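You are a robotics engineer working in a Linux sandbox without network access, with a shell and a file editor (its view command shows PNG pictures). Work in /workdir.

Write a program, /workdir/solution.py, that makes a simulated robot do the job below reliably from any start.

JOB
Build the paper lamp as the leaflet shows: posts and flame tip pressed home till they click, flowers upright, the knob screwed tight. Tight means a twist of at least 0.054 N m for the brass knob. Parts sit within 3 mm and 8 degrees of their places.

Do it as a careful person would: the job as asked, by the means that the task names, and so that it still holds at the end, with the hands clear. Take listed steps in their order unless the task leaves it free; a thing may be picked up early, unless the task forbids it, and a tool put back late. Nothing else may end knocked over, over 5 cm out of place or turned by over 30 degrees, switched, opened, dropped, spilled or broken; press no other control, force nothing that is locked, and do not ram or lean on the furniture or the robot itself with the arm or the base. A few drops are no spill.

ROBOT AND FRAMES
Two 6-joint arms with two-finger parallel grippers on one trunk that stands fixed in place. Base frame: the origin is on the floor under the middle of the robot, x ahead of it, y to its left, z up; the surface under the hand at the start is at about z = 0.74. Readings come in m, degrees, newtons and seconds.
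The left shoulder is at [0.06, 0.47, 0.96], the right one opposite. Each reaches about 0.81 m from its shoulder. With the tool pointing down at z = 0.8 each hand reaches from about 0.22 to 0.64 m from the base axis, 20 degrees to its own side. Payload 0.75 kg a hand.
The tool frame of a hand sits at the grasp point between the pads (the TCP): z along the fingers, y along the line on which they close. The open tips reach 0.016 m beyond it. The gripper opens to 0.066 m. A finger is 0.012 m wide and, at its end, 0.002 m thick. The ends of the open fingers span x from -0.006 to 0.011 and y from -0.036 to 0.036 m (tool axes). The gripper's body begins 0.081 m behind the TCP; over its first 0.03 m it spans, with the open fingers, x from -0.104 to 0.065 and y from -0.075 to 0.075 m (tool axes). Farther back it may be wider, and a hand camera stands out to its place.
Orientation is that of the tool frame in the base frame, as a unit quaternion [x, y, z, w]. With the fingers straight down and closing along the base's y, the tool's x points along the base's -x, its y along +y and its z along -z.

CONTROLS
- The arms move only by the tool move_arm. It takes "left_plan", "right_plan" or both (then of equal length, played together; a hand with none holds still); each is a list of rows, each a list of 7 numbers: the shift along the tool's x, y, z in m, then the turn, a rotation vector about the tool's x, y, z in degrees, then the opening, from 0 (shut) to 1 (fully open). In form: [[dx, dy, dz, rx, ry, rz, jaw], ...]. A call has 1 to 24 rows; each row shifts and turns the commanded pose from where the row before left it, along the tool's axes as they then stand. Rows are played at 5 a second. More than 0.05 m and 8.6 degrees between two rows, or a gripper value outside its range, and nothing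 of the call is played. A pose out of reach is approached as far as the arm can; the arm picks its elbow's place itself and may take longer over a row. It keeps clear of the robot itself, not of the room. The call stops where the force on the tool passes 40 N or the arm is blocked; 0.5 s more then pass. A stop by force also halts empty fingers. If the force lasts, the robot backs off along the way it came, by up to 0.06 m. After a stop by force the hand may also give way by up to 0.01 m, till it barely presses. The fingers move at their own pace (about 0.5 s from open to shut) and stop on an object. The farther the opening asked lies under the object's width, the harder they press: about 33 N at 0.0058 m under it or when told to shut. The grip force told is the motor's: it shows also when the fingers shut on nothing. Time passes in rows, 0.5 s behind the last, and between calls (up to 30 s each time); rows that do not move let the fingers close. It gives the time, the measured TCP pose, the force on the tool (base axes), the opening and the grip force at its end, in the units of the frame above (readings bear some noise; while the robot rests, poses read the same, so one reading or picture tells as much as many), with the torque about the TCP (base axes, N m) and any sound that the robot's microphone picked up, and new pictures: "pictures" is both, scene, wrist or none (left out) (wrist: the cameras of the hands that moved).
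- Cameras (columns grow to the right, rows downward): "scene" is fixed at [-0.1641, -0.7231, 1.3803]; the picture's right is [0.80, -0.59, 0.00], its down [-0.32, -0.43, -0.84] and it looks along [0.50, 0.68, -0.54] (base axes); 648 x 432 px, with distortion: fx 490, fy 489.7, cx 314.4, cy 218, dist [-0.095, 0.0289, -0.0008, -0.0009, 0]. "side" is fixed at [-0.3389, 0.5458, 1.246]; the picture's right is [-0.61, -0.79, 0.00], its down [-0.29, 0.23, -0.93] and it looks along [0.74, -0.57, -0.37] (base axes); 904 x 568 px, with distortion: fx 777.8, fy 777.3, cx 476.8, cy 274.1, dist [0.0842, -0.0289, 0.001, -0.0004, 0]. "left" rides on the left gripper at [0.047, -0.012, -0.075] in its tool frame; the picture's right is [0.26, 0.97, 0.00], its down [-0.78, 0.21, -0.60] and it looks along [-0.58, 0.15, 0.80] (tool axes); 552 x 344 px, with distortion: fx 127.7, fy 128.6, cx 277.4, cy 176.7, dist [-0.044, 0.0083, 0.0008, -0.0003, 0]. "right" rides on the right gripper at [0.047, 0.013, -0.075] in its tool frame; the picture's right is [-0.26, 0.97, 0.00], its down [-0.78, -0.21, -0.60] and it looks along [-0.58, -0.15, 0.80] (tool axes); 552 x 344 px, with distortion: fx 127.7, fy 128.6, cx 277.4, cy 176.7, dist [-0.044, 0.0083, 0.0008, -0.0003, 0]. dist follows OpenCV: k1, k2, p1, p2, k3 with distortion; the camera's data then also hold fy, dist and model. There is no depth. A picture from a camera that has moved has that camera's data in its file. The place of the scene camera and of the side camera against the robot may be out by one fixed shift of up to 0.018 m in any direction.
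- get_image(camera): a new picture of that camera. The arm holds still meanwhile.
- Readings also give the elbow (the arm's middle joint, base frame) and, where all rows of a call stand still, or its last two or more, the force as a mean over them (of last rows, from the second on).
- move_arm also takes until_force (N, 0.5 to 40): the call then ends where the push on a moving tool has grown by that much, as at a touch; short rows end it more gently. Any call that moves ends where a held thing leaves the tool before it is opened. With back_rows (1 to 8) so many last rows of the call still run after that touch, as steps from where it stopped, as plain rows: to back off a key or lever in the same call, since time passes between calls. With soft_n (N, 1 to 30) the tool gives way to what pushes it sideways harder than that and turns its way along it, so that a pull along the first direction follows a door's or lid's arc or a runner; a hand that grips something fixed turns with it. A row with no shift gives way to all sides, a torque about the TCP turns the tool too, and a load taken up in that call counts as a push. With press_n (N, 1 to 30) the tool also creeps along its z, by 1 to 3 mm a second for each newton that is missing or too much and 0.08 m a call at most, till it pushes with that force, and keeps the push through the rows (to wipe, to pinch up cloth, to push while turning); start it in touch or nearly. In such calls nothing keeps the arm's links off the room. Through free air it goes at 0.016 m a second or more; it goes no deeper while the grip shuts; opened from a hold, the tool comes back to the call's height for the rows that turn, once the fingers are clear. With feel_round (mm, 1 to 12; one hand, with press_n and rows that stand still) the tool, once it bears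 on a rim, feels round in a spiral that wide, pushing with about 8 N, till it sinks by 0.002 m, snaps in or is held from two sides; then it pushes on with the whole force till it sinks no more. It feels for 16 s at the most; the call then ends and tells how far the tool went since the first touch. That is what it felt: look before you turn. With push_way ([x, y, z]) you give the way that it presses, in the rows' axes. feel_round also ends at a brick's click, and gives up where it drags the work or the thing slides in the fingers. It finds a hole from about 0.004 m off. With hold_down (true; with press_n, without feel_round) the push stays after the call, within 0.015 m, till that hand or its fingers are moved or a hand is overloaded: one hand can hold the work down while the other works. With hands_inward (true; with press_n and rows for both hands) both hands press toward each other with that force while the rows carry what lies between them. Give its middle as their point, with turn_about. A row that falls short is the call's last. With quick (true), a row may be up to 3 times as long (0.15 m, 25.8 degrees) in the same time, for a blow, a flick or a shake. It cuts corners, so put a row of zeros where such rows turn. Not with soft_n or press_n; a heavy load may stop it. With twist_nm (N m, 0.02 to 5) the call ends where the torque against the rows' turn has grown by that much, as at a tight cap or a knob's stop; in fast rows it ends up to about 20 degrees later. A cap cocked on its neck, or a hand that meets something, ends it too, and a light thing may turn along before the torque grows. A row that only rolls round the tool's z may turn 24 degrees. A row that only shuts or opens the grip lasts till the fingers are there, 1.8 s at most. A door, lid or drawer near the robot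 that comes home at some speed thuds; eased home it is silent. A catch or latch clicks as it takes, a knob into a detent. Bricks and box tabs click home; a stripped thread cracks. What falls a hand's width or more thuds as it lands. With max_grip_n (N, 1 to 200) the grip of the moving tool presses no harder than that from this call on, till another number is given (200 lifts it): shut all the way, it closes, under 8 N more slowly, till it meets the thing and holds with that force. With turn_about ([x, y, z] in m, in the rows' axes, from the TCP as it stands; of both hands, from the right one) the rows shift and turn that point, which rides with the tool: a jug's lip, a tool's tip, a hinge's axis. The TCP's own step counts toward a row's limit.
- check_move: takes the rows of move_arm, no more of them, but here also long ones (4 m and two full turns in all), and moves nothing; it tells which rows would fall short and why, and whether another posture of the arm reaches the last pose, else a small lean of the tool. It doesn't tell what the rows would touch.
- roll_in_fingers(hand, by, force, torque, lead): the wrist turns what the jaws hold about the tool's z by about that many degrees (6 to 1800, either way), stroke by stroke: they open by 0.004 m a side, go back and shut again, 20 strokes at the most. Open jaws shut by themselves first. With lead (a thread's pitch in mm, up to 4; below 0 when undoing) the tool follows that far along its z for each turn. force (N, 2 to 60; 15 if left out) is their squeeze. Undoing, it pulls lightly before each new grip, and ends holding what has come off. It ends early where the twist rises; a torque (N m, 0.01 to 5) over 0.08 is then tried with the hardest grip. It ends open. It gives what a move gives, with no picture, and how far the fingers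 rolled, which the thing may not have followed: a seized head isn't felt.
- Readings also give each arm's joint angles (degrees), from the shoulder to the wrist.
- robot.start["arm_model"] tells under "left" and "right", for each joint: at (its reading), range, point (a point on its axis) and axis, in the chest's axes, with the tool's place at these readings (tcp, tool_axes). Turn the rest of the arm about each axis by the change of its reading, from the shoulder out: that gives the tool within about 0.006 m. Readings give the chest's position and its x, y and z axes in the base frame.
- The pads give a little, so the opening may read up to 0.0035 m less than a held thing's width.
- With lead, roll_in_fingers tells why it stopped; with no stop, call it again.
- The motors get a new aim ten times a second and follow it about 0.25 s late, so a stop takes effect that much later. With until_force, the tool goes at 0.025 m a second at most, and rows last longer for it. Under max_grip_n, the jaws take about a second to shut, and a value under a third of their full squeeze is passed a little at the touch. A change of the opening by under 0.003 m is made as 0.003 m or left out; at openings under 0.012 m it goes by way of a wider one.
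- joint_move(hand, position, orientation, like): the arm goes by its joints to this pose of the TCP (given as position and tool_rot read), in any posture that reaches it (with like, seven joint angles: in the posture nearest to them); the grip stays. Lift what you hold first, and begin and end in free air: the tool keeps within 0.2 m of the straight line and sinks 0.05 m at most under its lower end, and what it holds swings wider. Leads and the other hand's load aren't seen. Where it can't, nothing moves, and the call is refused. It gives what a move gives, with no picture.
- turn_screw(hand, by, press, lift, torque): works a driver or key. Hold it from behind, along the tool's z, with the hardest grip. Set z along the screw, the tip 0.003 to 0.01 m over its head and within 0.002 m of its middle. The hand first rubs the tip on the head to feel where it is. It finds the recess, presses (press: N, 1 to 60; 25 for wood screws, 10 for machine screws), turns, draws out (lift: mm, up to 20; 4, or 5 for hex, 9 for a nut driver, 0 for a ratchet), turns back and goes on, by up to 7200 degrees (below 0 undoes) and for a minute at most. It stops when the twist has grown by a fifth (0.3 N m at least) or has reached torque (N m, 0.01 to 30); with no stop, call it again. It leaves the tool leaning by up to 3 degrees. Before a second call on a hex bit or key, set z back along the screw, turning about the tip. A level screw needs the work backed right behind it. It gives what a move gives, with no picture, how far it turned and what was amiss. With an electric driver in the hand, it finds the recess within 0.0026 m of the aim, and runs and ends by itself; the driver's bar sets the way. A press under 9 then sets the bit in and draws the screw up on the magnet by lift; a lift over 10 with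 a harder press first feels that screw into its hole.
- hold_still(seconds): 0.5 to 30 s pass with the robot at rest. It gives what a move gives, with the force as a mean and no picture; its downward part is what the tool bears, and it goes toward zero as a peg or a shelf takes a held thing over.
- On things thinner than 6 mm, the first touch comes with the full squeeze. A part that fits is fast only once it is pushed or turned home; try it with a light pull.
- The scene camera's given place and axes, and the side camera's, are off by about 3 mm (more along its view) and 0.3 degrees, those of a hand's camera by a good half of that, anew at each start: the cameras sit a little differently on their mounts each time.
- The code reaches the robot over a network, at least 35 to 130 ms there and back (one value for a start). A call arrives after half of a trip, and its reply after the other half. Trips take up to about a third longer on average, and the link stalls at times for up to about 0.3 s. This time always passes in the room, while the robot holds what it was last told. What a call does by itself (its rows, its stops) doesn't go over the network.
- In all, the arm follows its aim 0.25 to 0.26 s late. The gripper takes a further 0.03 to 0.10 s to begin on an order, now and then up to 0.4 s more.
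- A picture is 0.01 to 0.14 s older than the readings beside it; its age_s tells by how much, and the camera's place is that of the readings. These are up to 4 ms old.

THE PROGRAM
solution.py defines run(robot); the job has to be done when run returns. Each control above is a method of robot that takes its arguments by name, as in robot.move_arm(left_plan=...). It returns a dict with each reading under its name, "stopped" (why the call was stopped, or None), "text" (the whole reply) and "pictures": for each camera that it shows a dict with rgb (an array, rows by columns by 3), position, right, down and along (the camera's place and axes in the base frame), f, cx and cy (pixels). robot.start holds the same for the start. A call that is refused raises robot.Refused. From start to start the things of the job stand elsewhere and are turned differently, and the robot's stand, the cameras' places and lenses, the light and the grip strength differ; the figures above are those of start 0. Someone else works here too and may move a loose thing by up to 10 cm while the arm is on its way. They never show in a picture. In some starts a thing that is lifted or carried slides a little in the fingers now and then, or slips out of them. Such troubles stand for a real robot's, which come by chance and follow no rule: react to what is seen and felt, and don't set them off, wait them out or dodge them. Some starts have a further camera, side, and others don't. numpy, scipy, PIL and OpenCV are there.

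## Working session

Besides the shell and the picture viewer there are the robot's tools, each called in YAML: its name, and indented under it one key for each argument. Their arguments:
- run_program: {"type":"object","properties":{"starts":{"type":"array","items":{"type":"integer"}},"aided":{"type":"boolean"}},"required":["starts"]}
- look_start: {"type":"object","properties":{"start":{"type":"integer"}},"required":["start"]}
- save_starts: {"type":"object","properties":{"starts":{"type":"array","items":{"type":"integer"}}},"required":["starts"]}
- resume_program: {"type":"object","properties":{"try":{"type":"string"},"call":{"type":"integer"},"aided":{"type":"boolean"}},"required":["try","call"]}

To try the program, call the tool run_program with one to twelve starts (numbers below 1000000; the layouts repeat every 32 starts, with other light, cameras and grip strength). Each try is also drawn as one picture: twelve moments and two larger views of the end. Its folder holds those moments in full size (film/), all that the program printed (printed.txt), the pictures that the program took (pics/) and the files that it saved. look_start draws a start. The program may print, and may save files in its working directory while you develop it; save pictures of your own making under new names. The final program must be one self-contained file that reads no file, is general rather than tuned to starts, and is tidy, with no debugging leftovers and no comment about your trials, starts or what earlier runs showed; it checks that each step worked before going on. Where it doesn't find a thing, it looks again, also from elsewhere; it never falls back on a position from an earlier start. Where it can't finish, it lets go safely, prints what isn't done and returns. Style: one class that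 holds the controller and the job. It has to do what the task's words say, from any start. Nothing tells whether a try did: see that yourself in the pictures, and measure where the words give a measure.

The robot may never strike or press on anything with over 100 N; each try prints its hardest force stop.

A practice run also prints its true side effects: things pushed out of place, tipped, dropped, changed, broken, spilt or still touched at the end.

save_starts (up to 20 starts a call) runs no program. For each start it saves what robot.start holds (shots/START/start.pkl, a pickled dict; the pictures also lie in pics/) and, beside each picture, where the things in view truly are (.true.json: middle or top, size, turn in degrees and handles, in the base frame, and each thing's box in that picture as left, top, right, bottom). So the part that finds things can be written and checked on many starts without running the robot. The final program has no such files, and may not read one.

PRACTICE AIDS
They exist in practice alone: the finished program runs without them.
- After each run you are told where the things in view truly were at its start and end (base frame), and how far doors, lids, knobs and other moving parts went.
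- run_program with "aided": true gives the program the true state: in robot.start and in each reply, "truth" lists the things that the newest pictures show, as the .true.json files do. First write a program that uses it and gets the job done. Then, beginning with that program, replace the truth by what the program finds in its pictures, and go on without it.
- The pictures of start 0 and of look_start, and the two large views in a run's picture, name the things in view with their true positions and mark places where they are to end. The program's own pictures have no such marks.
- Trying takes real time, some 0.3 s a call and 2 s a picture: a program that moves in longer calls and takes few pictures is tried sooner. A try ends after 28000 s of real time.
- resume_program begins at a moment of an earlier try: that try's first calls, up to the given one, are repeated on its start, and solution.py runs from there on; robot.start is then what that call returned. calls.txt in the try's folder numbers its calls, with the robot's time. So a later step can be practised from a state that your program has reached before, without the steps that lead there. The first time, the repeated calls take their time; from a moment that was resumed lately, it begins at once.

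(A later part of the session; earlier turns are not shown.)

View /workdir/pics/a.png

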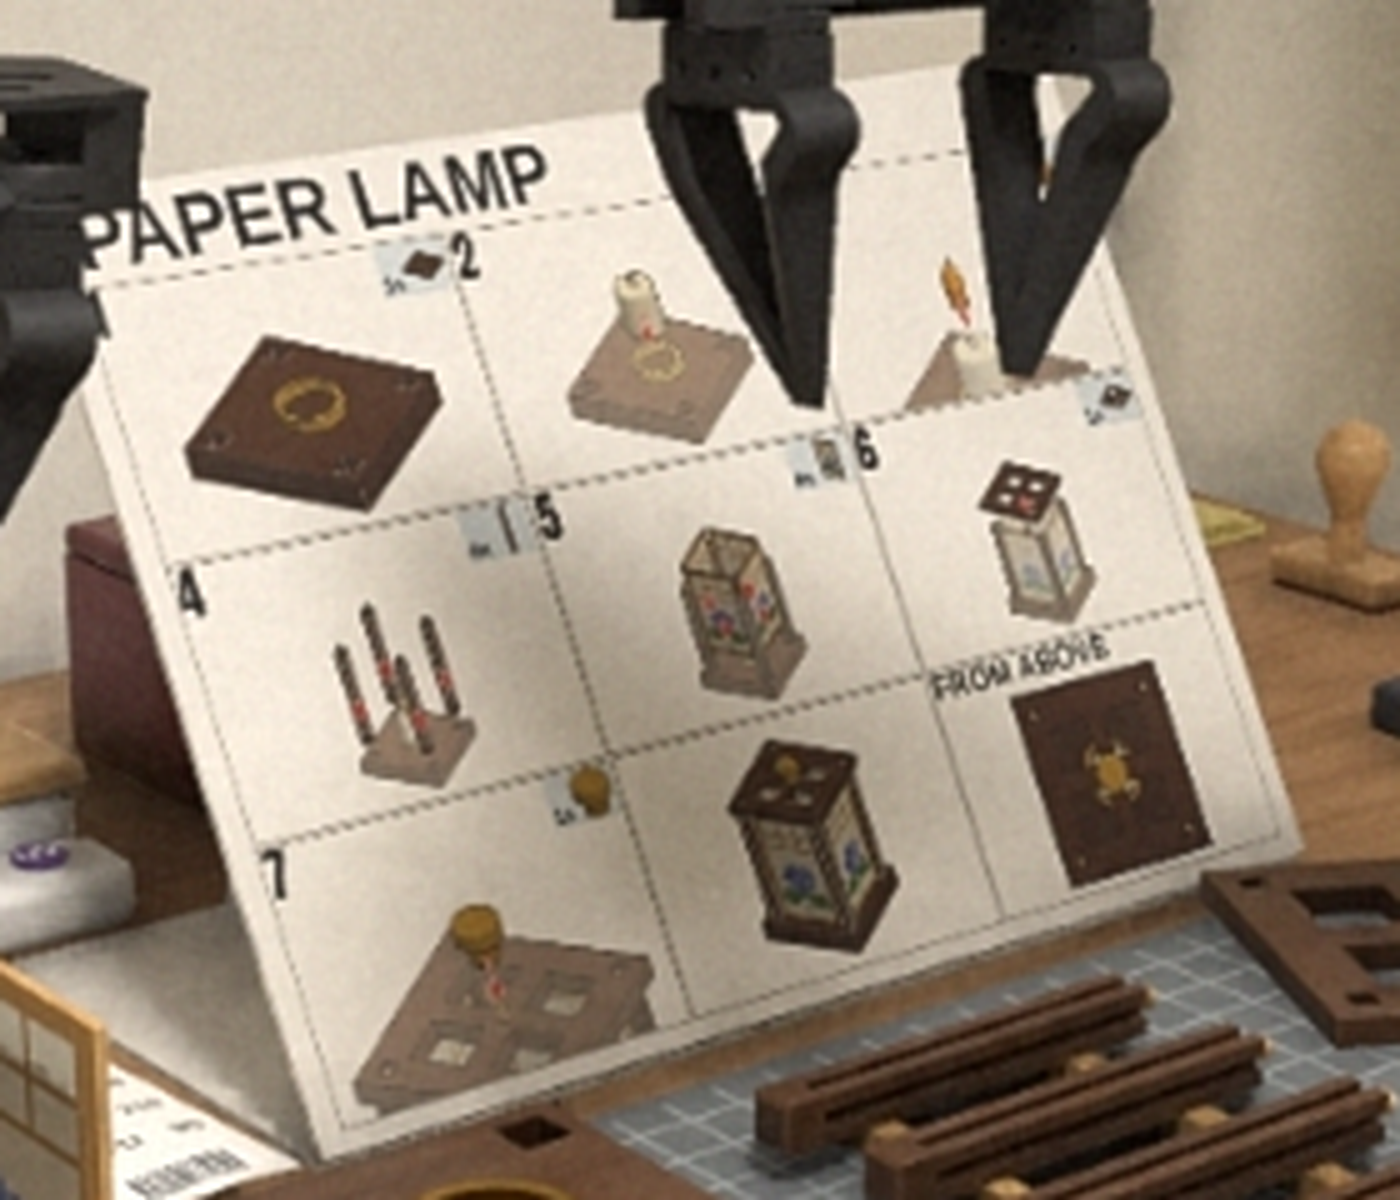

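View /workdir/pics/b.png

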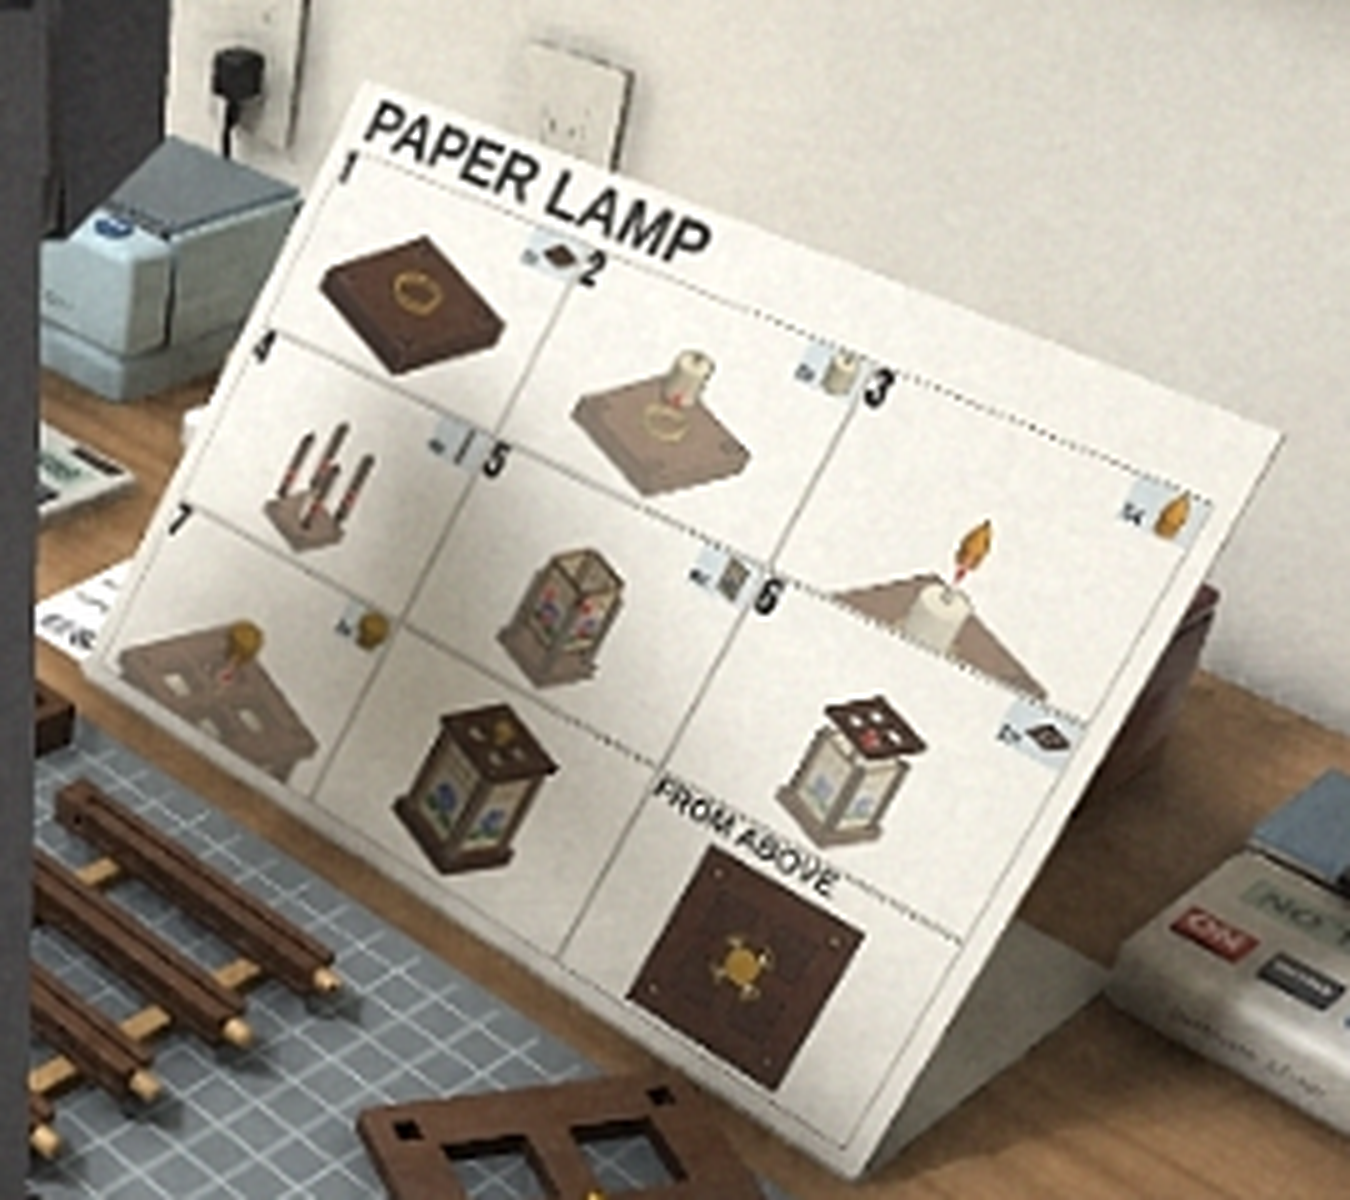

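```bash
cd /workdir; cat > summ.py <<'E'
import json,glob,pickle,sys
import numpy as np
for s in range(20):
    th={}
    d=pickle.load(open(f'shots/{s}/start.pkl','rb'))
    for f in glob.glob(f'shots/{s}/pics/*.true.json'):
        for t in json.load(open(f))['things']:
            th[t['name']]=t
    b=np.array(th['lamp base']['centre'])
    o=f"{s:2d} {'S' if 'side' in d['pictures'] else '-'} base {b[:2]} "
    for n in ['battery candle','flame tip','brass knob','lattice lid']:
        if n in th:
            t=th[n]; c=np.array(t['centre']); c[:2]-=b[:2]
            o+=f"| {n.split()[1]} {c[0]:.3f} {c[1]:.3f} {c[2]:.3f} y{t['yaw']:.0f} t{t['tilt']} "
    print(o)
E
python3 summ.py; python3 -c "
from PIL import Image
W=Image.new('RGB',(648*3,432*3))
for i,s in enumerate([1,2,3,4,5,6,7,8,9]):
    im=Image.open(f'shots/{s}/pics/000_scene.png'); print(im.size); W.paste(im,(648*(i%3),432*(i//3)))
W.save('pics/a.png')
"
```

```text
 0 S base [0.42 0.  ] | candle -0.169 0.036 0.770 y-8 t20 | tip -0.153 0.219 0.757 y14 t86 | knob -0.025 0.351 0.759 y153 t0 | lid 0.011 -0.398 0.758 y153 t0 
 1 S base [ 0.57 -0.1 ] | candle -0.121 0.213 0.773 y136 t0 | tip -0.174 -0.049 0.749 y162 t86 | knob -0.146 0.354 0.759 y-125 t0 | lid -0.062 -0.378 0.758 y-44 t0 
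 2 S base [0.47 0.05] | candle -0.125 -0.048 0.773 y-124 t0 | tip -0.132 0.017 0.757 y-55 t86 | knob -0.168 0.173 0.751 y45 t0 | lid -0.083 -0.363 0.758 y14 t0 
 3 S base [ 0.47 -0.05] | candle -0.169 -0.049 0.770 y165 t20 | tip -0.147 0.253 0.757 y121 t85 | knob -0.066 0.208 0.759 y-106 t0 | lid -0.006 -0.366 0.758 y71 t0 
 4 S base [ 0.47 -0.15] | candle -0.100 0.061 0.773 y82 t0 | tip -0.176 0.285 0.749 y146 t86 | knob -0.165 0.327 0.752 y45 t65 | lid -0.027 -0.435 0.758 y73 t0 
 5 S base [ 0.47 -0.1 ] | candle -0.146 0.123 0.773 y165 t0 | tip -0.148 0.336 0.757 y-139 t83 | knob -0.091 0.248 0.759 y-45 t0 | lid -0.082 -0.434 0.758 y-116 t0 
 6 S base [ 0.57 -0.1 ] | candle -0.141 0.136 0.773 y14 t0 | tip -0.060 0.287 0.757 y49 t86 | knob -0.137 0.229 0.759 y-108 t0 | lid -0.007 -0.433 0.758 y-95 t0 
 7 S base [0.47 0.  ] | candle -0.107 -0.031 0.773 y-81 t0 | tip -0.086 0.212 0.757 y47 t86 | knob -0.154 0.248 0.759 y-168 t0 | lid 0.024 -0.421 0.758 y78 t0 
 8 S base [ 0.47 -0.1 ] | candle -0.079 0.133 0.773 y-105 t0 | tip -0.147 -0.052 0.757 y127 t85 | knob -0.168 0.320 0.751 y-104 t0 | lid -0.092 -0.371 0.758 y62 t0 
 9 S base [0.57 0.05] | candle -0.171 -0.008 0.769 y95 t18 | tip 0.016 0.105 0.757 y-15 t86 | knob -0.167 0.170 0.751 y-145 t0 | lid -0.090 -0.398 0.758 y-92 t0 
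10 S base [ 0.57 -0.1 ] | candle -0.176 0.208 0.769 y-147 t14 | tip -0.076 0.229 0.757 y71 t86 | knob -0.117 0.322 0.759 y-174 t0 | lid 0.001 -0.432 0.758 y-38 t0 
11 S base [ 0.47 -0.05] | candle -0.148 0.121 0.773 y-134 t0 | tip -0.116 -0.004 0.757 y-137 t86 | knob 0.008 0.346 0.759 y-137 t0 | lid -0.049 -0.448 0.757 y-108 t5 
12 S base [ 0.52 -0.1 ] | candle -0.169 0.113 0.770 y90 t20 | tip -0.100 0.268 0.757 y61 t86 | knob -0.060 0.320 0.759 y-131 t0 | lid -0.026 -0.434 0.758 y132 t0 
13 S base [0.52 0.05] | candle -0.119 -0.053 0.773 y-60 t0 | tip -0.099 0.035 0.757 y-50 t86 | knob -0.082 0.356 0.759 y-46 t0 | lid -0.038 -0.418 0.758 y-64 t0 
14 S base [0.42 0.  ] | candle -0.110 0.079 0.773 y41 t0 | tip -0.081 0.252 0.757 y-89 t86 | knob -0.103 0.000 0.759 y122 t0 | lid 0.009 -0.436 0.758 y9 t0 
15 S base [ 0.47 -0.1 ] | candle -0.154 -0.036 0.773 y-136 t0 | tip -0.145 0.074 0.757 y-88 t86 | knob -0.064 0.100 0.759 y117 t0 | lid 0.004 -0.422 0.758 y67 t0 
16 S base [0.42 0.05] | candle -0.169 -0.054 0.769 y154 t19 | tip -0.110 0.224 0.757 y-34 t85 | knob -0.136 0.078 0.759 y-105 t0 | lid -0.009 -0.441 0.758 y172 t6 
17 S base [ 0.52 -0.05] | candle -0.172 0.025 0.769 y-63 t16 | tip -0.074 0.355 0.757 y132 t86 | knob -0.099 0.097 0.759 y-150 t0 | lid -0.049 -0.411 0.758 y133 t0 
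18 S base [ 0.47 -0.05] | candle -0.119 0.044 0.773 y-14 t0 | tip -0.173 0.043 0.748 y-141 t106 | knob -0.075 0.263 0.759 y-124 t0 | lid 0.008 -0.399 0.758 y-14 t0 
19 S base [ 0.42 -0.1 ] | candle -0.136 0.219 0.773 y-171 t0 | tip -0.002 0.345 0.757 y54 t86 | knob -0.107 0.348 0.759 y162 t0 | lid -0.062 -0.433 0.758 y151 t0 
(648, 432)
(648, 432)
(648, 432)
(648, 432)
(648, 432)
(648, 432)
(648, 432)
(648, 432)
(648, 432)
```

View /workdir/pics/a.png

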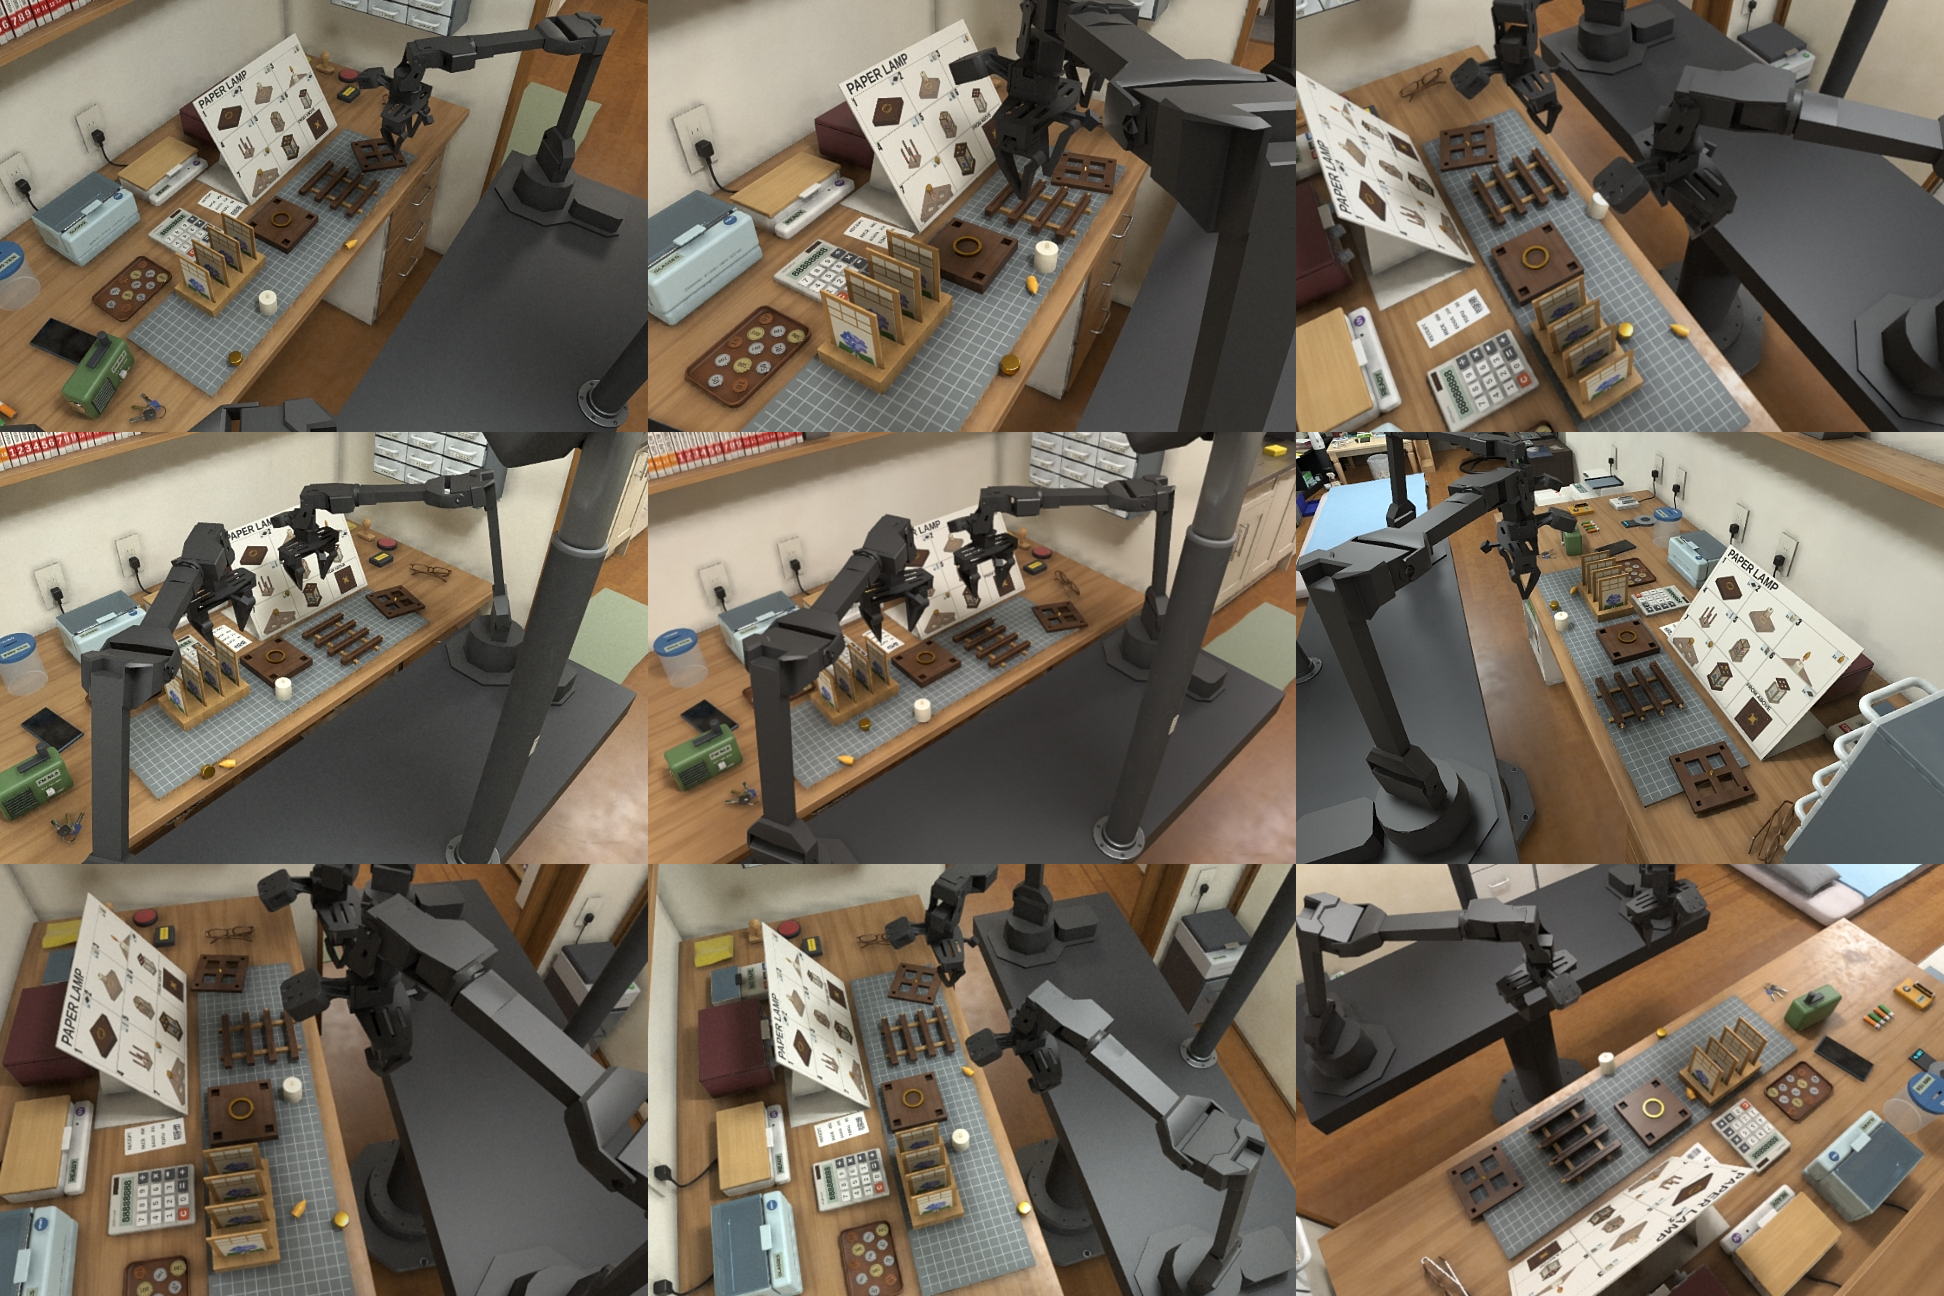

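look_start:
  start: 2

```text
time_s: 0.0
left_position: [0.3192, 0.1507, 1.0214]
left_tool_rot: [0.002, 1.0, 0.007, -0.005]
left_contact_force: [-0.8, -0.7, 0.1]
left_moment: [-0.02, -0.01, -0.01]
left_width: 0.0659
left_finger_force: 0.0
left_joint angles: [50.9, 11.0, 0.0, 83.2, 0.0, 86.8, 50.7]
left_elbow: [0.1329, 0.38, 1.2429]
right_position: [0.3393, -0.0952, 1.0351]
right_tool_rot: [-0.002, 1.0, -0.007, -0.005]
right_contact_force: [0.5, 0.2, -0.3]
right_moment: [-0.02, 0.04, -0.01]
right_width: 0.0659
right_finger_force: 0.0
right_joint angles: [53.3, 23.0, 0.0, 62.9, 0.0, 95.2, 53.0]
right_elbow: [0.163, -0.3321, 1.213]
chest position: [0.0001, -0.0001, 0.9602]
chest axes: [[1.0, 0.0, 0.0], [0.0, 1.0, 0.0], [0.0, 0.0, 1.0]]
pictures: runs/003_start2/pics/000_scene.png, runs/003_start2/pics/000_right.png, runs/003_start2/pics/000_left.png, runs/003_start2/pics/000_side.png
```

View /workdir/runs/003_start2/pics/000_side.png

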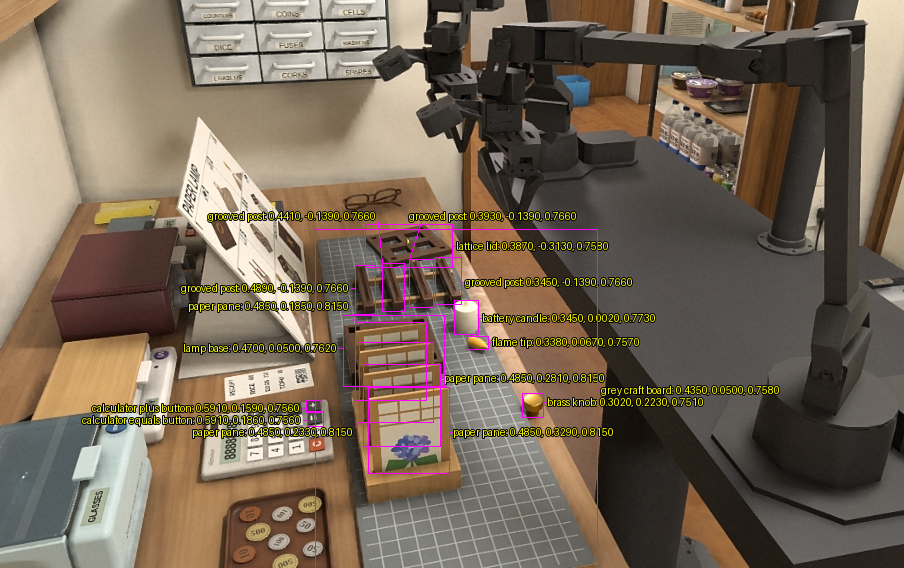

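```bash
cd /workdir; ls runs runs/*; python3 -c "
from PIL import Image
im=Image.open('shots/2/pics/000_scene.png')
im.crop((150,140,480,400)).resize((1650,1300),Image.LANCZOS).save('pics/b.png')
"; which gcc g++ cc clang; python3 -m pip list 2>/dev/null | head -50
```

```text
runs:
003_start2

runs/003_start2:
picswhich: no gcc in (/usr/local/sbin:/usr/local/bin:/usr/sbin:/usr/bin:/sbin:/bin)
which: no g++ in (/usr/local/sbin:/usr/local/bin:/usr/sbin:/usr/bin:/sbin:/bin)
which: no cc in (/usr/local/sbin:/usr/local/bin:/usr/sbin:/usr/bin:/sbin:/bin)
which: no clang in (/usr/local/sbin:/usr/local/bin:/usr/sbin:/usr/bin:/sbin:/bin)
```

View /workdir/pics/b.png

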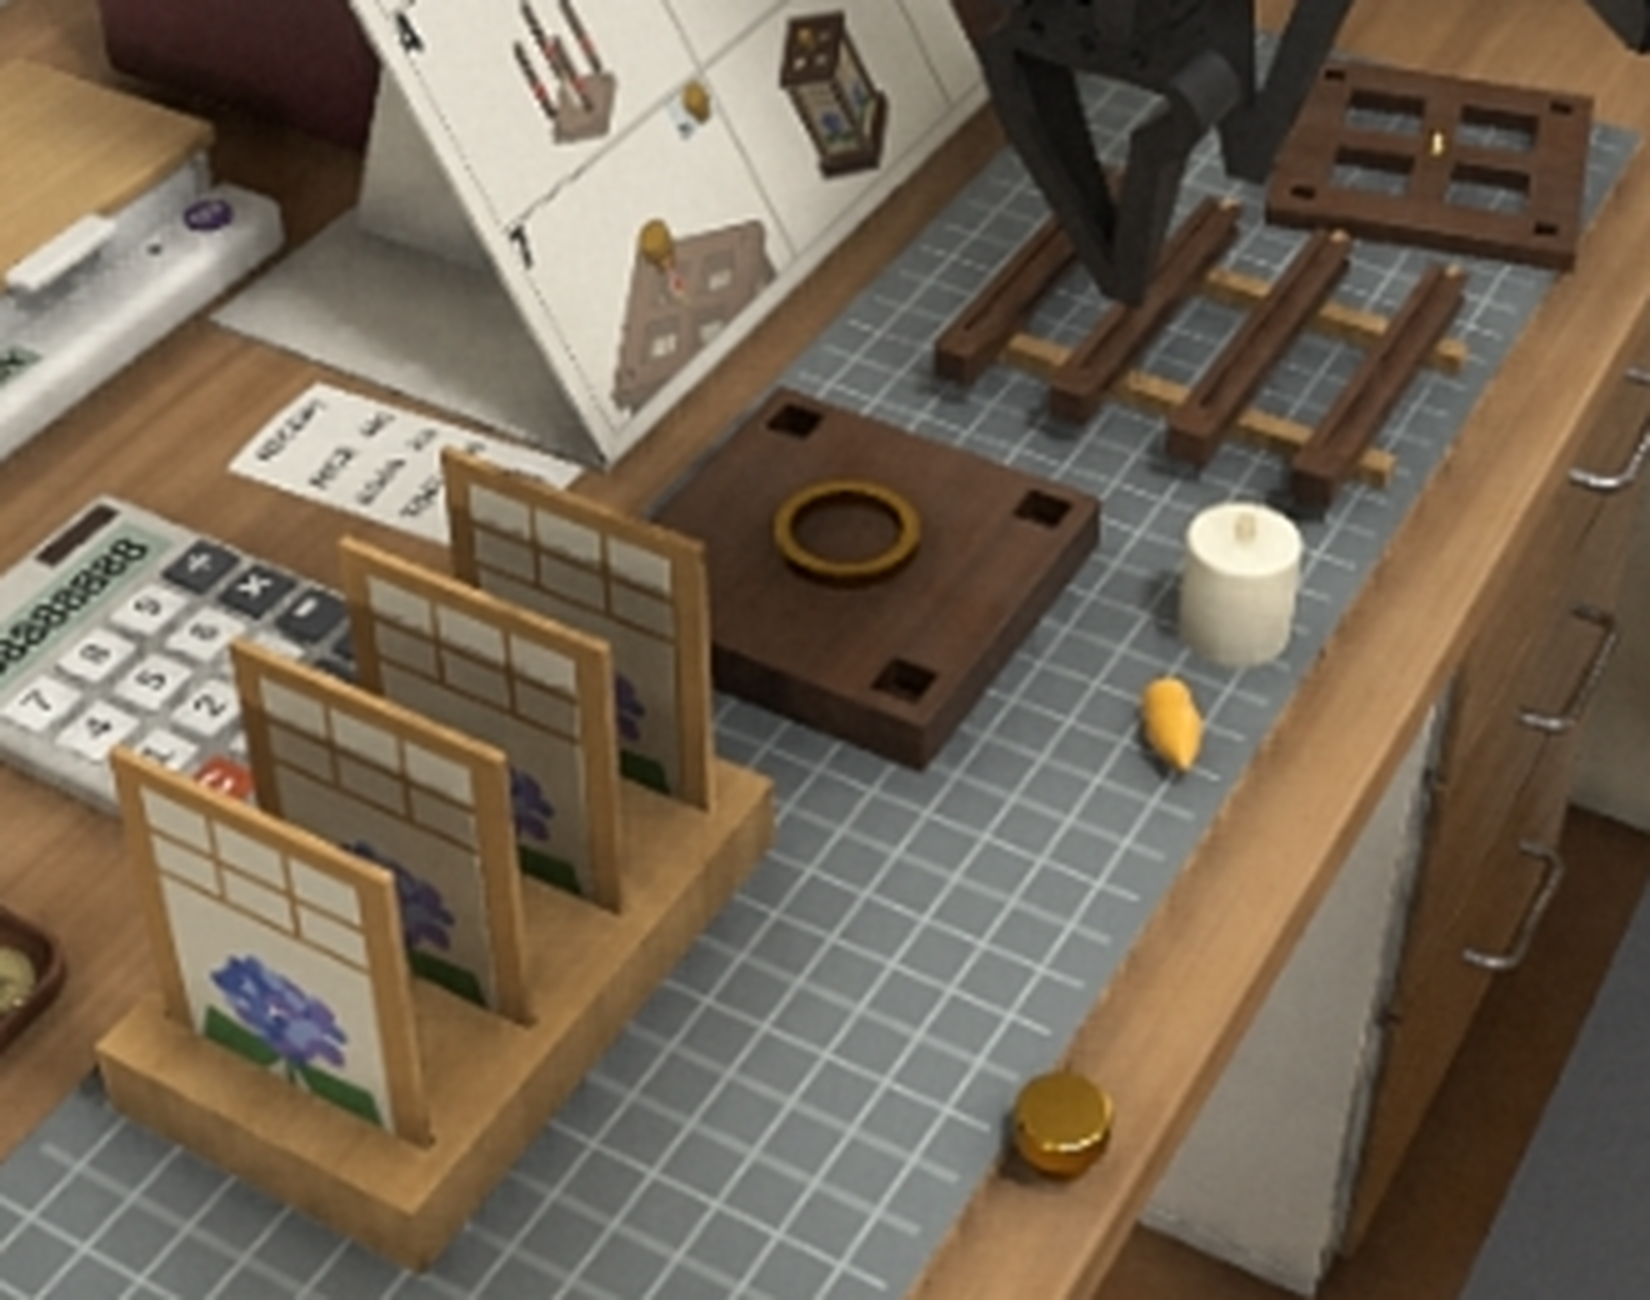

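```bash
cd /workdir; cat > solution.py <<'E'
import numpy as np, time, os, sys, pickle
from scipy.spatial.transform import Rotation as Ro
def run(robot):
    print(os.getcwd(), os.listdir('.'), os.path.exists('/workdir/summ.py'), sys.version, os.cpu_count())
    print([a for a in dir(robot) if not a.startswith('_')])
    st=robot.start
    cmd={h:(np.array(st[h+'_position']),Ro.from_quat(st[h+'_tool_rot']).as_matrix()) for h in('left','right')}
    log=[]
    def go(h,p,R,jaw=1,pics=None):
        p=np.array(p,float)
        p0,R0=cmd[h]
        rv=Ro.from_matrix(R0.T@R).as_rotvec()
        n=int(max(np.linalg.norm(p-p0)/0.03,np.degrees(np.linalg.norm(rv))/8,1))+1
        rows=[];Rc=R0
        for i in range(n):
            rows.append([*map(float,Rc.T@(p-p0)/n),*map(float,np.degrees(rv)/n),jaw]);Rc=Rc@Ro.from_rotvec(rv/n).as_matrix()
        t=time.time()
        r=robot.move_arm(**{h+'_plan':rows})
        cmd[h]=(p,R)
        Rm=Ro.from_quat(r[h+'_tool_rot']).as_matrix()
        print(h,p,'err',np.round((np.array(r[h+'_position'])-p)*1000,1),np.round(np.degrees(Ro.from_matrix(Rm@R.T).as_rotvec()),1),r[h+'_contact_force'],r[h+'_joint angles'],r['stopped'],r['time_s'],round(time.time()-t,2))
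        t=time.time()
        q=robot.get_image(camera=h)
        print('  img',round(time.time()-t,2),list(q.keys()) if len(log)==0 else '', np.round((np.array(q[h+'_position'])-p)*1000,1) if h+'_position' in q else '')
        if len(log)==0: print(r['text']);print(q['text'])
        log.append((h,p,R,r,q))
    D=np.diag([-1.,1,-1])
    def O(yaw=0,pitch=0): return Ro.from_euler('z',yaw,degrees=True).as_matrix()@Ro.from_euler('y',-pitch,degrees=True).as_matrix()@D
    go('left',[0.33,0.35,1.02],O())
    go('right',[0.42,-0.14,0.95],O())
    go('right',[0.42,-0.14,0.87],O())
    go('right',[0.42,-0.14,0.82],O())
    go('right',[0.42,-0.08,0.81],O())
    go('right',[0.42,-0.22,0.81],O())
    go('right',[0.42,-0.22,0.82],O(90))
    go('right',[0.42,-0.22,0.80],O(90,30))
    go('right',[0.42,-0.31,0.82],O(90))
    go('right',[0.42,-0.31,0.82],O(0))
    go('right',[0.42,-0.1,0.86],O(0))
    go('right',[0.47,0.03,0.86],O(0))
    go('right',[0.47,0.03,0.82],O(0))
    go('right',[0.36,0.02,0.84],O(0))
    go('right',[0.36,-0.2,0.95],O(0))
    go('left',[0.33,0.22,0.9],O())
    go('left',[0.32,0.22,0.8],O())
    go('left',[0.34,0.09,0.8],O())
    go('left',[0.34,0.09,0.95],O())
    go('left',[0.48,0.25,0.95],O())
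    go('left',[0.48,0.25,0.91],O())
    pickle.dump(log,open('log.pkl','wb'))
E
```

```text
(no output)
```

run_program:
  starts: [2]

```text
start 2: the program ran to its end; ended at 38 s after 42 calls; force stops 0; side effects: none; picture: runs/004_start2/film.png
truly, at the start (base frame, m): battery candle middle [0.345, 0.002, 0.773], turned -124.0 degrees; paper pane middle [0.485, 0.185, 0.815], turned 0.0 degrees; paper pane middle [0.485, 0.233, 0.815], turned 0.0 degrees; paper pane middle [0.485, 0.281, 0.815], turned 0.0 degrees; paper pane middle [0.485, 0.329, 0.815], turned 0.0 degrees; lattice lid middle [0.387, -0.313, 0.758], turned 14.0 degrees; flame tip middle [0.338, 0.067, 0.757], turned -55.0 degrees; grooved post middle [0.345, -0.139, 0.766], turned -144.0 degrees; grooved post middle [0.393, -0.139, 0.766], turned -144.0 degrees; grooved post middle [0.441, -0.139, 0.766], turned -144.0 degrees; grooved post middle [0.489, -0.139, 0.766], turned -144.0 degrees; brass knob middle [0.302, 0.223, 0.751], turned 45.0 degrees; grey craft board middle [0.435, 0.05, 0.758], turned -90.0 degrees; lamp base middle [0.47, 0.05, 0.762], turned -90.0 degrees; calculator plus button middle [0.591, 0.159, 0.756], slid to -0.0 (shut 0.0, open 0.002); calculator equals button middle [0.591, 0.186, 0.756], slid to -0.0 (shut 0.0, open 0.002)
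truly, at the end (base frame, m): battery candle middle [0.345, 0.002, 0.773], turned -124.0 degrees; paper pane middle [0.485, 0.185, 0.815], turned 0.0 degrees; paper pane middle [0.485, 0.233, 0.815], turned 0.0 degrees; paper pane middle [0.485, 0.281, 0.815], turned 0.0 degrees; paper pane middle [0.485, 0.329, 0.815], turned 0.0 degrees; lattice lid middle [0.387, -0.313, 0.758], turned 14.0 degrees; flame tip middle [0.338, 0.067, 0.757], turned -55.0 degrees; grooved post middle [0.345, -0.139, 0.766], turned -144.0 degrees; grooved post middle [0.393, -0.139, 0.766], turned -144.0 degrees; grooved post middle [0.441, -0.139, 0.766], turned -144.0 degrees; grooved post middle [0.489, -0.139, 0.766], turned -144.0 degrees; brass knob middle [0.302, 0.223, 0.751], turned 45.0 degrees; calculator clear button middle [0.591, 0.24, 0.756], slid to -0.0 (shut 0.0, open 0.002); calculator zero button middle [0.591, 0.213, 0.756], slid to -0.0 (shut 0.0, open 0.002); calculator equals button middle [0.591, 0.186, 0.756], slid to -0.0 (shut 0.0, open 0.002); calculator one button middle [0.616, 0.24, 0.756], slid to -0.0 (shut 0.0, open 0.002)
truly, parts that move: calculator plus button slides from 0 (shut) to 2 (open) mm: -0 at the start, -0 to -0 on the way, -0 at the end; calculator equals button slides from 0 (shut) to 2 (open) mm: -0 at the start, -0 to -0 on the way, -0 at the end; calculator clear button slides from 0 (shut) to 2 (open) mm: -0 at the start, -0 to -0 on the way, -0 at the end; calculator zero button slides from 0 (shut) to 2 (open) mm: -0 at the start, -0 to -0 on the way, -0 at the end; calculator one button slides from 0 (shut) to 2 (open) mm: -0 at the start, -0 to -0 on the way, -0 at the end
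 [-0.7  0.6  2.5] [0.3 0.1 0. ] [-9.4, -9.1, 1.5] [47.3, 45.0, 0.0, 68.2, 0.3, 66.6, 47.1] None 7.3 0.67
  img 0.39  
right [ 0.42 -0.22  0.81] err [-1.1  1.1 -6.6] [-0.1  0.9 -0.3] [8.9, 6.5, -4.4] [34.8, 30.7, 0.0, 97.3, 0.5, 52.9, 34.7] None 9.0 0.87
  img 0.43  
right [ 0.42 -0.22  0.82] err [-2.7 -0.4 -7.8] [-0.2  1.  -0.2] [6.1, 2.9, -4.9] [34.8, 29.5, 0.0, 97.4, 0.4, 54.1, -55.4] None 12.1 1.57
  img 0.66  
right [ 0.42 -0.22  0.8 ] err [0.9 2.1 1.9] [ 0.1 -0.   0.5] [3.9, 0.8, 0.1] [22.8, 27.6, 0.0, 110.5, 46.8, 39.4, -104.1] None 13.6 0.77
  img 0.43  
right [ 0.42 -0.31  0.82] err [-5.6  0.8 -8.2] [ 0.6  1.2 -0.5] [-0.1, 0.6, -6.7] [23.9, 22.7, 0.0, 109.7, 1.2, 48.5, -66.4] None 15.1 0.78
  img 0.42  
right [ 0.42 -0.31  0.82] err [-4.4  1.3 -6.9] [0.3 1.  0.2] [-0.4, 0.2, -5.1] [24.0, 22.7, 0.0, 109.3, 1.0, 48.9, 23.0] None 18.2 1.62
  img 0.57  
right [ 0.42 -0.1   0.86] err [-1.8 -0.5  1.4] [0.7 0.1 0.1] [-7.7, -8.3, 0.7] [45.7, 37.7, 0.0, 71.8, 0.6, 70.1, 45.3] None 20.4 1.21
  img 0.45  
right [0.47 0.03 0.86] err [-18.4 -48.9   1.3] [0.5 0.1 0.1] [-5.8, -6.9, 0.2] [48.9, 66.0, 0.0, 17.6, 0.4, 96.1, 48.9] None 22.0 0.81
  img 0.45  
right [0.47 0.03 0.82] err [-20.1 -50.7  -9.4] [-0.3  0.9  0. ] [-4.0, -5.4, -2.7] [48.9, 66.3, 0.0, 26.7, 0.4, 87.9, 48.9] None 23.4 0.71
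  img 0.59  
right [0.36 0.02 0.84] err [-18.9 -49.5 -10.7] [-0.7  0.7  0.1] [8.3, 13.8, -3.1] [57.4, 42.7, 0.0, 69.0, 0.3, 69.3, 57.1] None 24.9 0.75
  img 0.41  
right [ 0.36 -0.2   0.95] err [-17.7 -46.8  -5. ] [ 0.3  0.2 -0.1] [7.4, 6.5, -1.1] [38.1, 4.1, 0.0, 107.4, 0.4, 68.5, 38.0] None 27.4 1.26
  img 0.43  
left [0.33 0.22 0.9 ] err [-1.8  1.9  1.5] [ 0.1  0.5 -0.1] [-5.5, 5.4, 0.7] [42.7, 8.8, 0.0, 110.4, 0.3, 61.2, 42.4] None 29.3 0.97
  img 0.62  
left [0.32 0.22 0.8 ] err [ 3.5 -2.2  5.1] [-0.5 -0.3 -0.1] [2.1, 0.2, 3.2] [43.7, 19.6, 0.0, 117.0, 0.2, 42.9, 43.4] None 30.8 0.75
  img 0.45  
left [0.34 0.09 0.8 ] err [-1.5  0.8  1.6] [-0.1  0.1 -0.1] [-6.0, 7.8, 1.2] [53.6, 35.4, 0.0, 88.8, 0.2, 55.8, 53.4] None 32.5 0.91
  img 0.45  
left [0.34 0.09 0.95] err [ -1.4  -0.1 -12.6] [ 1.1  1.  -0.2] [0.1, -0.9, -4.9] [53.7, 25.8, 0.0, 77.2, 0.2, 78.6, 53.4] None 34.2 0.92
  img 0.45  
left [0.48 0.25 0.95] err [-1.2  1.6  0.7] [-0.2  0.3  0.3] [-10.3, 6.1, -2.3] [27.4, 24.5, 0.0, 76.7, 0.3, 79.1, 27.6] None 36.4 1.15
  img 0.67  
left [0.48 0.25 0.91] err [1.9 0.  5.3] [-0.3 -0.1  0.2] [1.5, -0.5, 3.4] [27.4, 26.6, 0.0, 80.2, 0.3, 72.9, 27.5] None 37.5 0.53
  img 0.4
```

```bash
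cd /workdir; ls runs/004_start2 runs/004_start2/pics | head -30; head -c 4000 runs/004_start2/printed.txt; head -5 runs/004_start2/calls.txt
```

```text
runs/004_start2:
calls.txt
film
film.png
log.pkl
pics
printed.txt
solution.py

runs/004_start2/pics:
000_left.json
000_left.png
000_right.json
000_right.png
000_scene.json
000_scene.png
000_side.json
000_side.png
002_left.json
002_left.png
004_right.json
004_right.png
006_right.json
006_right.png
009_right.json
009_right.png
011_right.json
011_right.png
013_right.json
013_right.png
/workdir/runs/004_start2 ['.link', 'solution.py', 'printed.txt', 'pics'] True 3.13.15 (main, Aug  5 2026, 12:25:43) [GCC 15.3.0] 2
['Refused', 'start']
left [0.33 0.35 1.02] err [ 1.4 -1.  -1.4] [-0.1  0.5  0.1] [7.7, -3.5, 1.7] [23.8, -10.7, 0.0, 109.8, 0.3, 81.4, 23.8] None 2.0 1.17
  img 0.54 ['stopped', 'text', 'taken', 'pictures'] 
time_s: 2.0
left_position: [0.3314, 0.349, 1.0186]
left_tool_rot: [-0.001, 1.0, -0.001, -0.004]
left_contact_force: [7.7, -3.5, 1.7]
left_moment: [0.11, 0.07, -0.02]
left_width: 0.0659
left_finger_force: 0.0
left_joint angles: [23.8, -10.7, 0.0, 109.8, 0.3, 81.4, 23.8]
left_elbow: [0.062, 0.4693, 1.2659]
right_position: [0.3393, -0.0952, 1.0351]
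right_tool_rot: [-0.002, 1.0, -0.007, -0.005]
right_contact_force: [0.0, -1.2, -0.2]
right_moment: [0.08, -0.11, 0.03]
right_width: 0.0659
right_finger_force: 0.1
right_joint angles: [53.3, 23.0, 0.0, 62.9, 0.0, 95.2, 53.0]
right_elbow: [0.163, -0.3321, 1.213]
left joints allow a turn about the tool's z of: [190.0, -150.0]
chest position: [0.0001, -0.0001, 0.9602]
chest axes: [[1.0, 0.0, 0.0], [0.0, 1.0, 0.0], [0.0, 0.0, 1.0]]
taken
right [ 0.42 -0.14  0.95] err [1.5 0.3 6.3] [ 0.6 -0.3 -0.3] [0.1, -0.3, 3.1] [42.3, 27.4, 0.0, 70.9, 0.3, 81.2, 42.6] None 3.7 0.92
  img 0.4  
right [ 0.42 -0.14  0.87] err [2.5 1.6 6.6] [ 0.6 -0.3 -0.2] [1.4, 1.3, 3.5] [42.3, 31.9, 0.0, 79.0, 0.3, 68.5, 42.5] None 5.0 0.7
  img 0.43  
right [ 0.42 -0.14  0.82] err [3.4 2.2 5.9] [ 0.6 -0.2 -0.5] [1.3, 0.9, 3.3] [42.3, 36.3, 0.0, 81.7, 0.3, 61.4, 42.5] None 6.1 0.73
  img 0.42  
right [ 0.42 -0.08  0.81] err [-0.7  0.6  2.5] [0.3 0.1 0. ] [-9.4, -9.1, 1.5] [47.3, 45.0, 0.0, 68.2, 0.3, 66.6, 47.1] None 7.3 0.67
  img 0.39  
right [ 0.42 -0.22  0.81] err [-1.1  1.1 -6.6] [-0.1  0.9 -0.3] [8.9, 6.5, -4.4] [34.8, 30.7, 0.0, 97.3, 0.5, 52.9, 34.7] None 9.0 0.87
  img 0.43  
right [ 0.42 -0.22  0.82] err [-2.7 -0.4 -7.8] [-0.2  1.  -0.2] [6.1, 2.9, -4.9] [34.8, 29.5, 0.0, 97.4, 0.4, 54.1, -55.4] None 12.1 1.57
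  img 0.66  
right [ 0.42 -0.22  0.8 ] err [0.9 2.1 1.9] [ 0.1 -0.   0.5] [3.9, 0.8, 0.1] [22.8, 27.6, 0.0, 110.5, 46.8, 39.4, -104.1] None 13.6 0.77
  img 0.43  
right [ 0.42 -0.31  0.82] err [-5.6  0.8 -8.2] [ 0.6  1.2 -0.5] [-0.1, 0.6, -6.7] [23.9, 22.7, 0.0, 109.7, 1.2, 48.5, -66.4] None 15.1 0.78
  img 0.42  
right [ 0.42 -0.31  0.82] err [-4.4  1.3 -6.9] [0.3 1.  0.2] [-0.4, 0.2, -5.1] [24.0, 22.7, 0.0, 109.3, 1.0, 48.9, 23.0] None 18.2 1.62
  img 0.57  
right [ 0.42 -0.1   0.86] err [-1.8 -0.5  1.4] [0.7 0.1 0.1] [-7.7, -8.3, 0.7] [45.7, 37.7, 0.0, 71.8, 0.6, 70.1, 45.3] None 20.4 1.21
  img 0.45  
right [0.47 0.03 0.86] err [-18.4 -48.9   1.3] [0.5 0.1 0.1] [-5.8, -6.9, 0.2] [48.9, 66.0, 0.0, 17.6, 0.4, 96.1, 48.9] None 22.0 0.81
  img 0.45  
right [0.47 0.03 0.82] err [-20.1 -50.7  -9.4] [-0.3  0.9  0. ] [-4.0, -5.4, -2.7] [48.9, 66.3, 0.0, 26.7, 0.4, 87.9, 48.9] None 23.4 0.71
  img 0.59  
right [0.36 0.02 0.84] err [-18.9 -49.5 -10.7] [-0.7  0.7  0.1] [8.3, 13.8, -3.1] [57.4, 42.7, 0.0, 69.0, 0.3, 69.3, 57.1] None 24.9 0.75
  img 0.41  
right [ 0.36 -0.2   0.95] err [-17.7 -46.8  -5. ] [ 0.3  0.2 -0.1] [7.4, 6.5, -1.1] [38.1, 4.1, 0.0, 107.4, 0.4, 68.5, 38.0] None 27.4 1.26
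  img 0.43  
left [0.33 0.22 0.9 ] err [-1.8  1.9  1.5] [ 0.1  0.5 -0.1] [-5.5, 5.4, 0.7] [42.7, 8.8, 0.0, 110.4, 0.3, 61.2, 42.4] None 29.3 0.97
  img 0.62  
left [0.32 0.22 0.8 ] err [ 3.5 -2.2  5.1] [-0.5 -0.3 -0.1] [2.1, 0.2, 3.2] [43.7, 19.6, 0.0, 117.0, 0.2, 42.9, 43.4] None 30.8 0.75
  img 0.45  
left [0.34 0.09 0.8 ] err [-1.5  0.8  1.6] [-0.1  0.1 -0.1] [-6.0, 7.8, 1.2] [53.6, 35.4, 0.0, 88.8, 0.2, 55.8, 53.4] None 32.5 0.91
  img 0.45  
left [0.34 0.09 0.95] err [ -1.4  -0.1 -12.6] [ 1.1  1.  -0.2] [0.1, -0.9, -4.9] [53.7, 25.8, 0.0, 77.2, 0.2, 78.6, 53.4] None 34.2 0.92
  img 0.45  
left [0.48 0.25 0.95] err [-1.2  1.6  0.7] [-0.2  0.3  0.3] [-10.3, 6.1, -2.3] [27.4, 24.5, 0.0, 76.7, 0.3, 79.1, 27.6] None 36.4 1.15
  img 0.67  
left [0.48 0.25 0.91] err [1.9 0.  5.3] [-0.3 -0.1  0.21 2.0 s move_arm
2 2.1 s get_image
3 3.7 s move_arm
4 3.8 s get_image
5 5.0 s move_arm
```

```bash
cd /workdir; cat > mont.py <<'E'
import sys
from PIL import Image,ImageDraw
def mont(files,out,cols=2,scale=2,crop=None):
    ims=[]
    for f in files:
        im=Image.open(f).convert('RGB') if isinstance(f,str) else Image.fromarray(f)
        if crop: im=im.crop(crop)
        im=im.resize((int(im.width*scale),int(im.height*scale)),Image.LANCZOS)
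        if isinstance(f,str): ImageDraw.Draw(im).text((3,3),f.split('/')[-1],fill=(255,255,0))
        ims.append(im)
    w=max(i.width for i in ims);h=max(i.height for i in ims)
    W=Image.new('RGB',(w*cols,h*((len(ims)+cols-1)//cols)))
    for i,im in enumerate(ims): W.paste(im,(w*(i%cols),h*(i//cols)))
    W.save(out)
if __name__=='__main__':
    import glob
    run=glob.glob('runs/%s*'%sys.argv[1])[0]; cols=int(sys.argv[2]); scale=float(sys.argv[3])
    crop=None if sys.argv[4]=='-' else tuple(map(int,sys.argv[4].split(',')))
    fs=[sorted(glob.glob(f'{run}/pics/{a}*.png'))[0] for a in sys.argv[5:]]
    mont(fs,'pics/a.png',cols,scale,crop)
E
ls runs/004_start2/pics/*.png | xargs -n1 basename | tr '\n' ' '; python3 mont.py 004 2 1.7 0,0,552,260 009 011 013 015 017 019
```

```text
000_left.png 000_right.png 000_scene.png 000_side.png 002_left.png 004_right.png 006_right.png 009_right.png 011_right.png 013_right.png 016_right.png 018_right.png 020_right.png 023_right.png 025_right.png 027_right.png 030_right.png 032_right.png 034_right.png 037_left.png 039_left.png 041_left.png 043_left.png 046_left.png 048_left.png Traceback (most recent call last):
  File "/workdir/mont.py", line 19, in <module>
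    fs=[sorted(glob.glob(f'{run}/pics/{a}*.png'))[0] for a in sys.argv[5:]]
        ~~~~~~~~~~~~~~~~~~~~~~~~~~~~~~~~~~~~~~~~~^^^
IndexError: list index out of range
```

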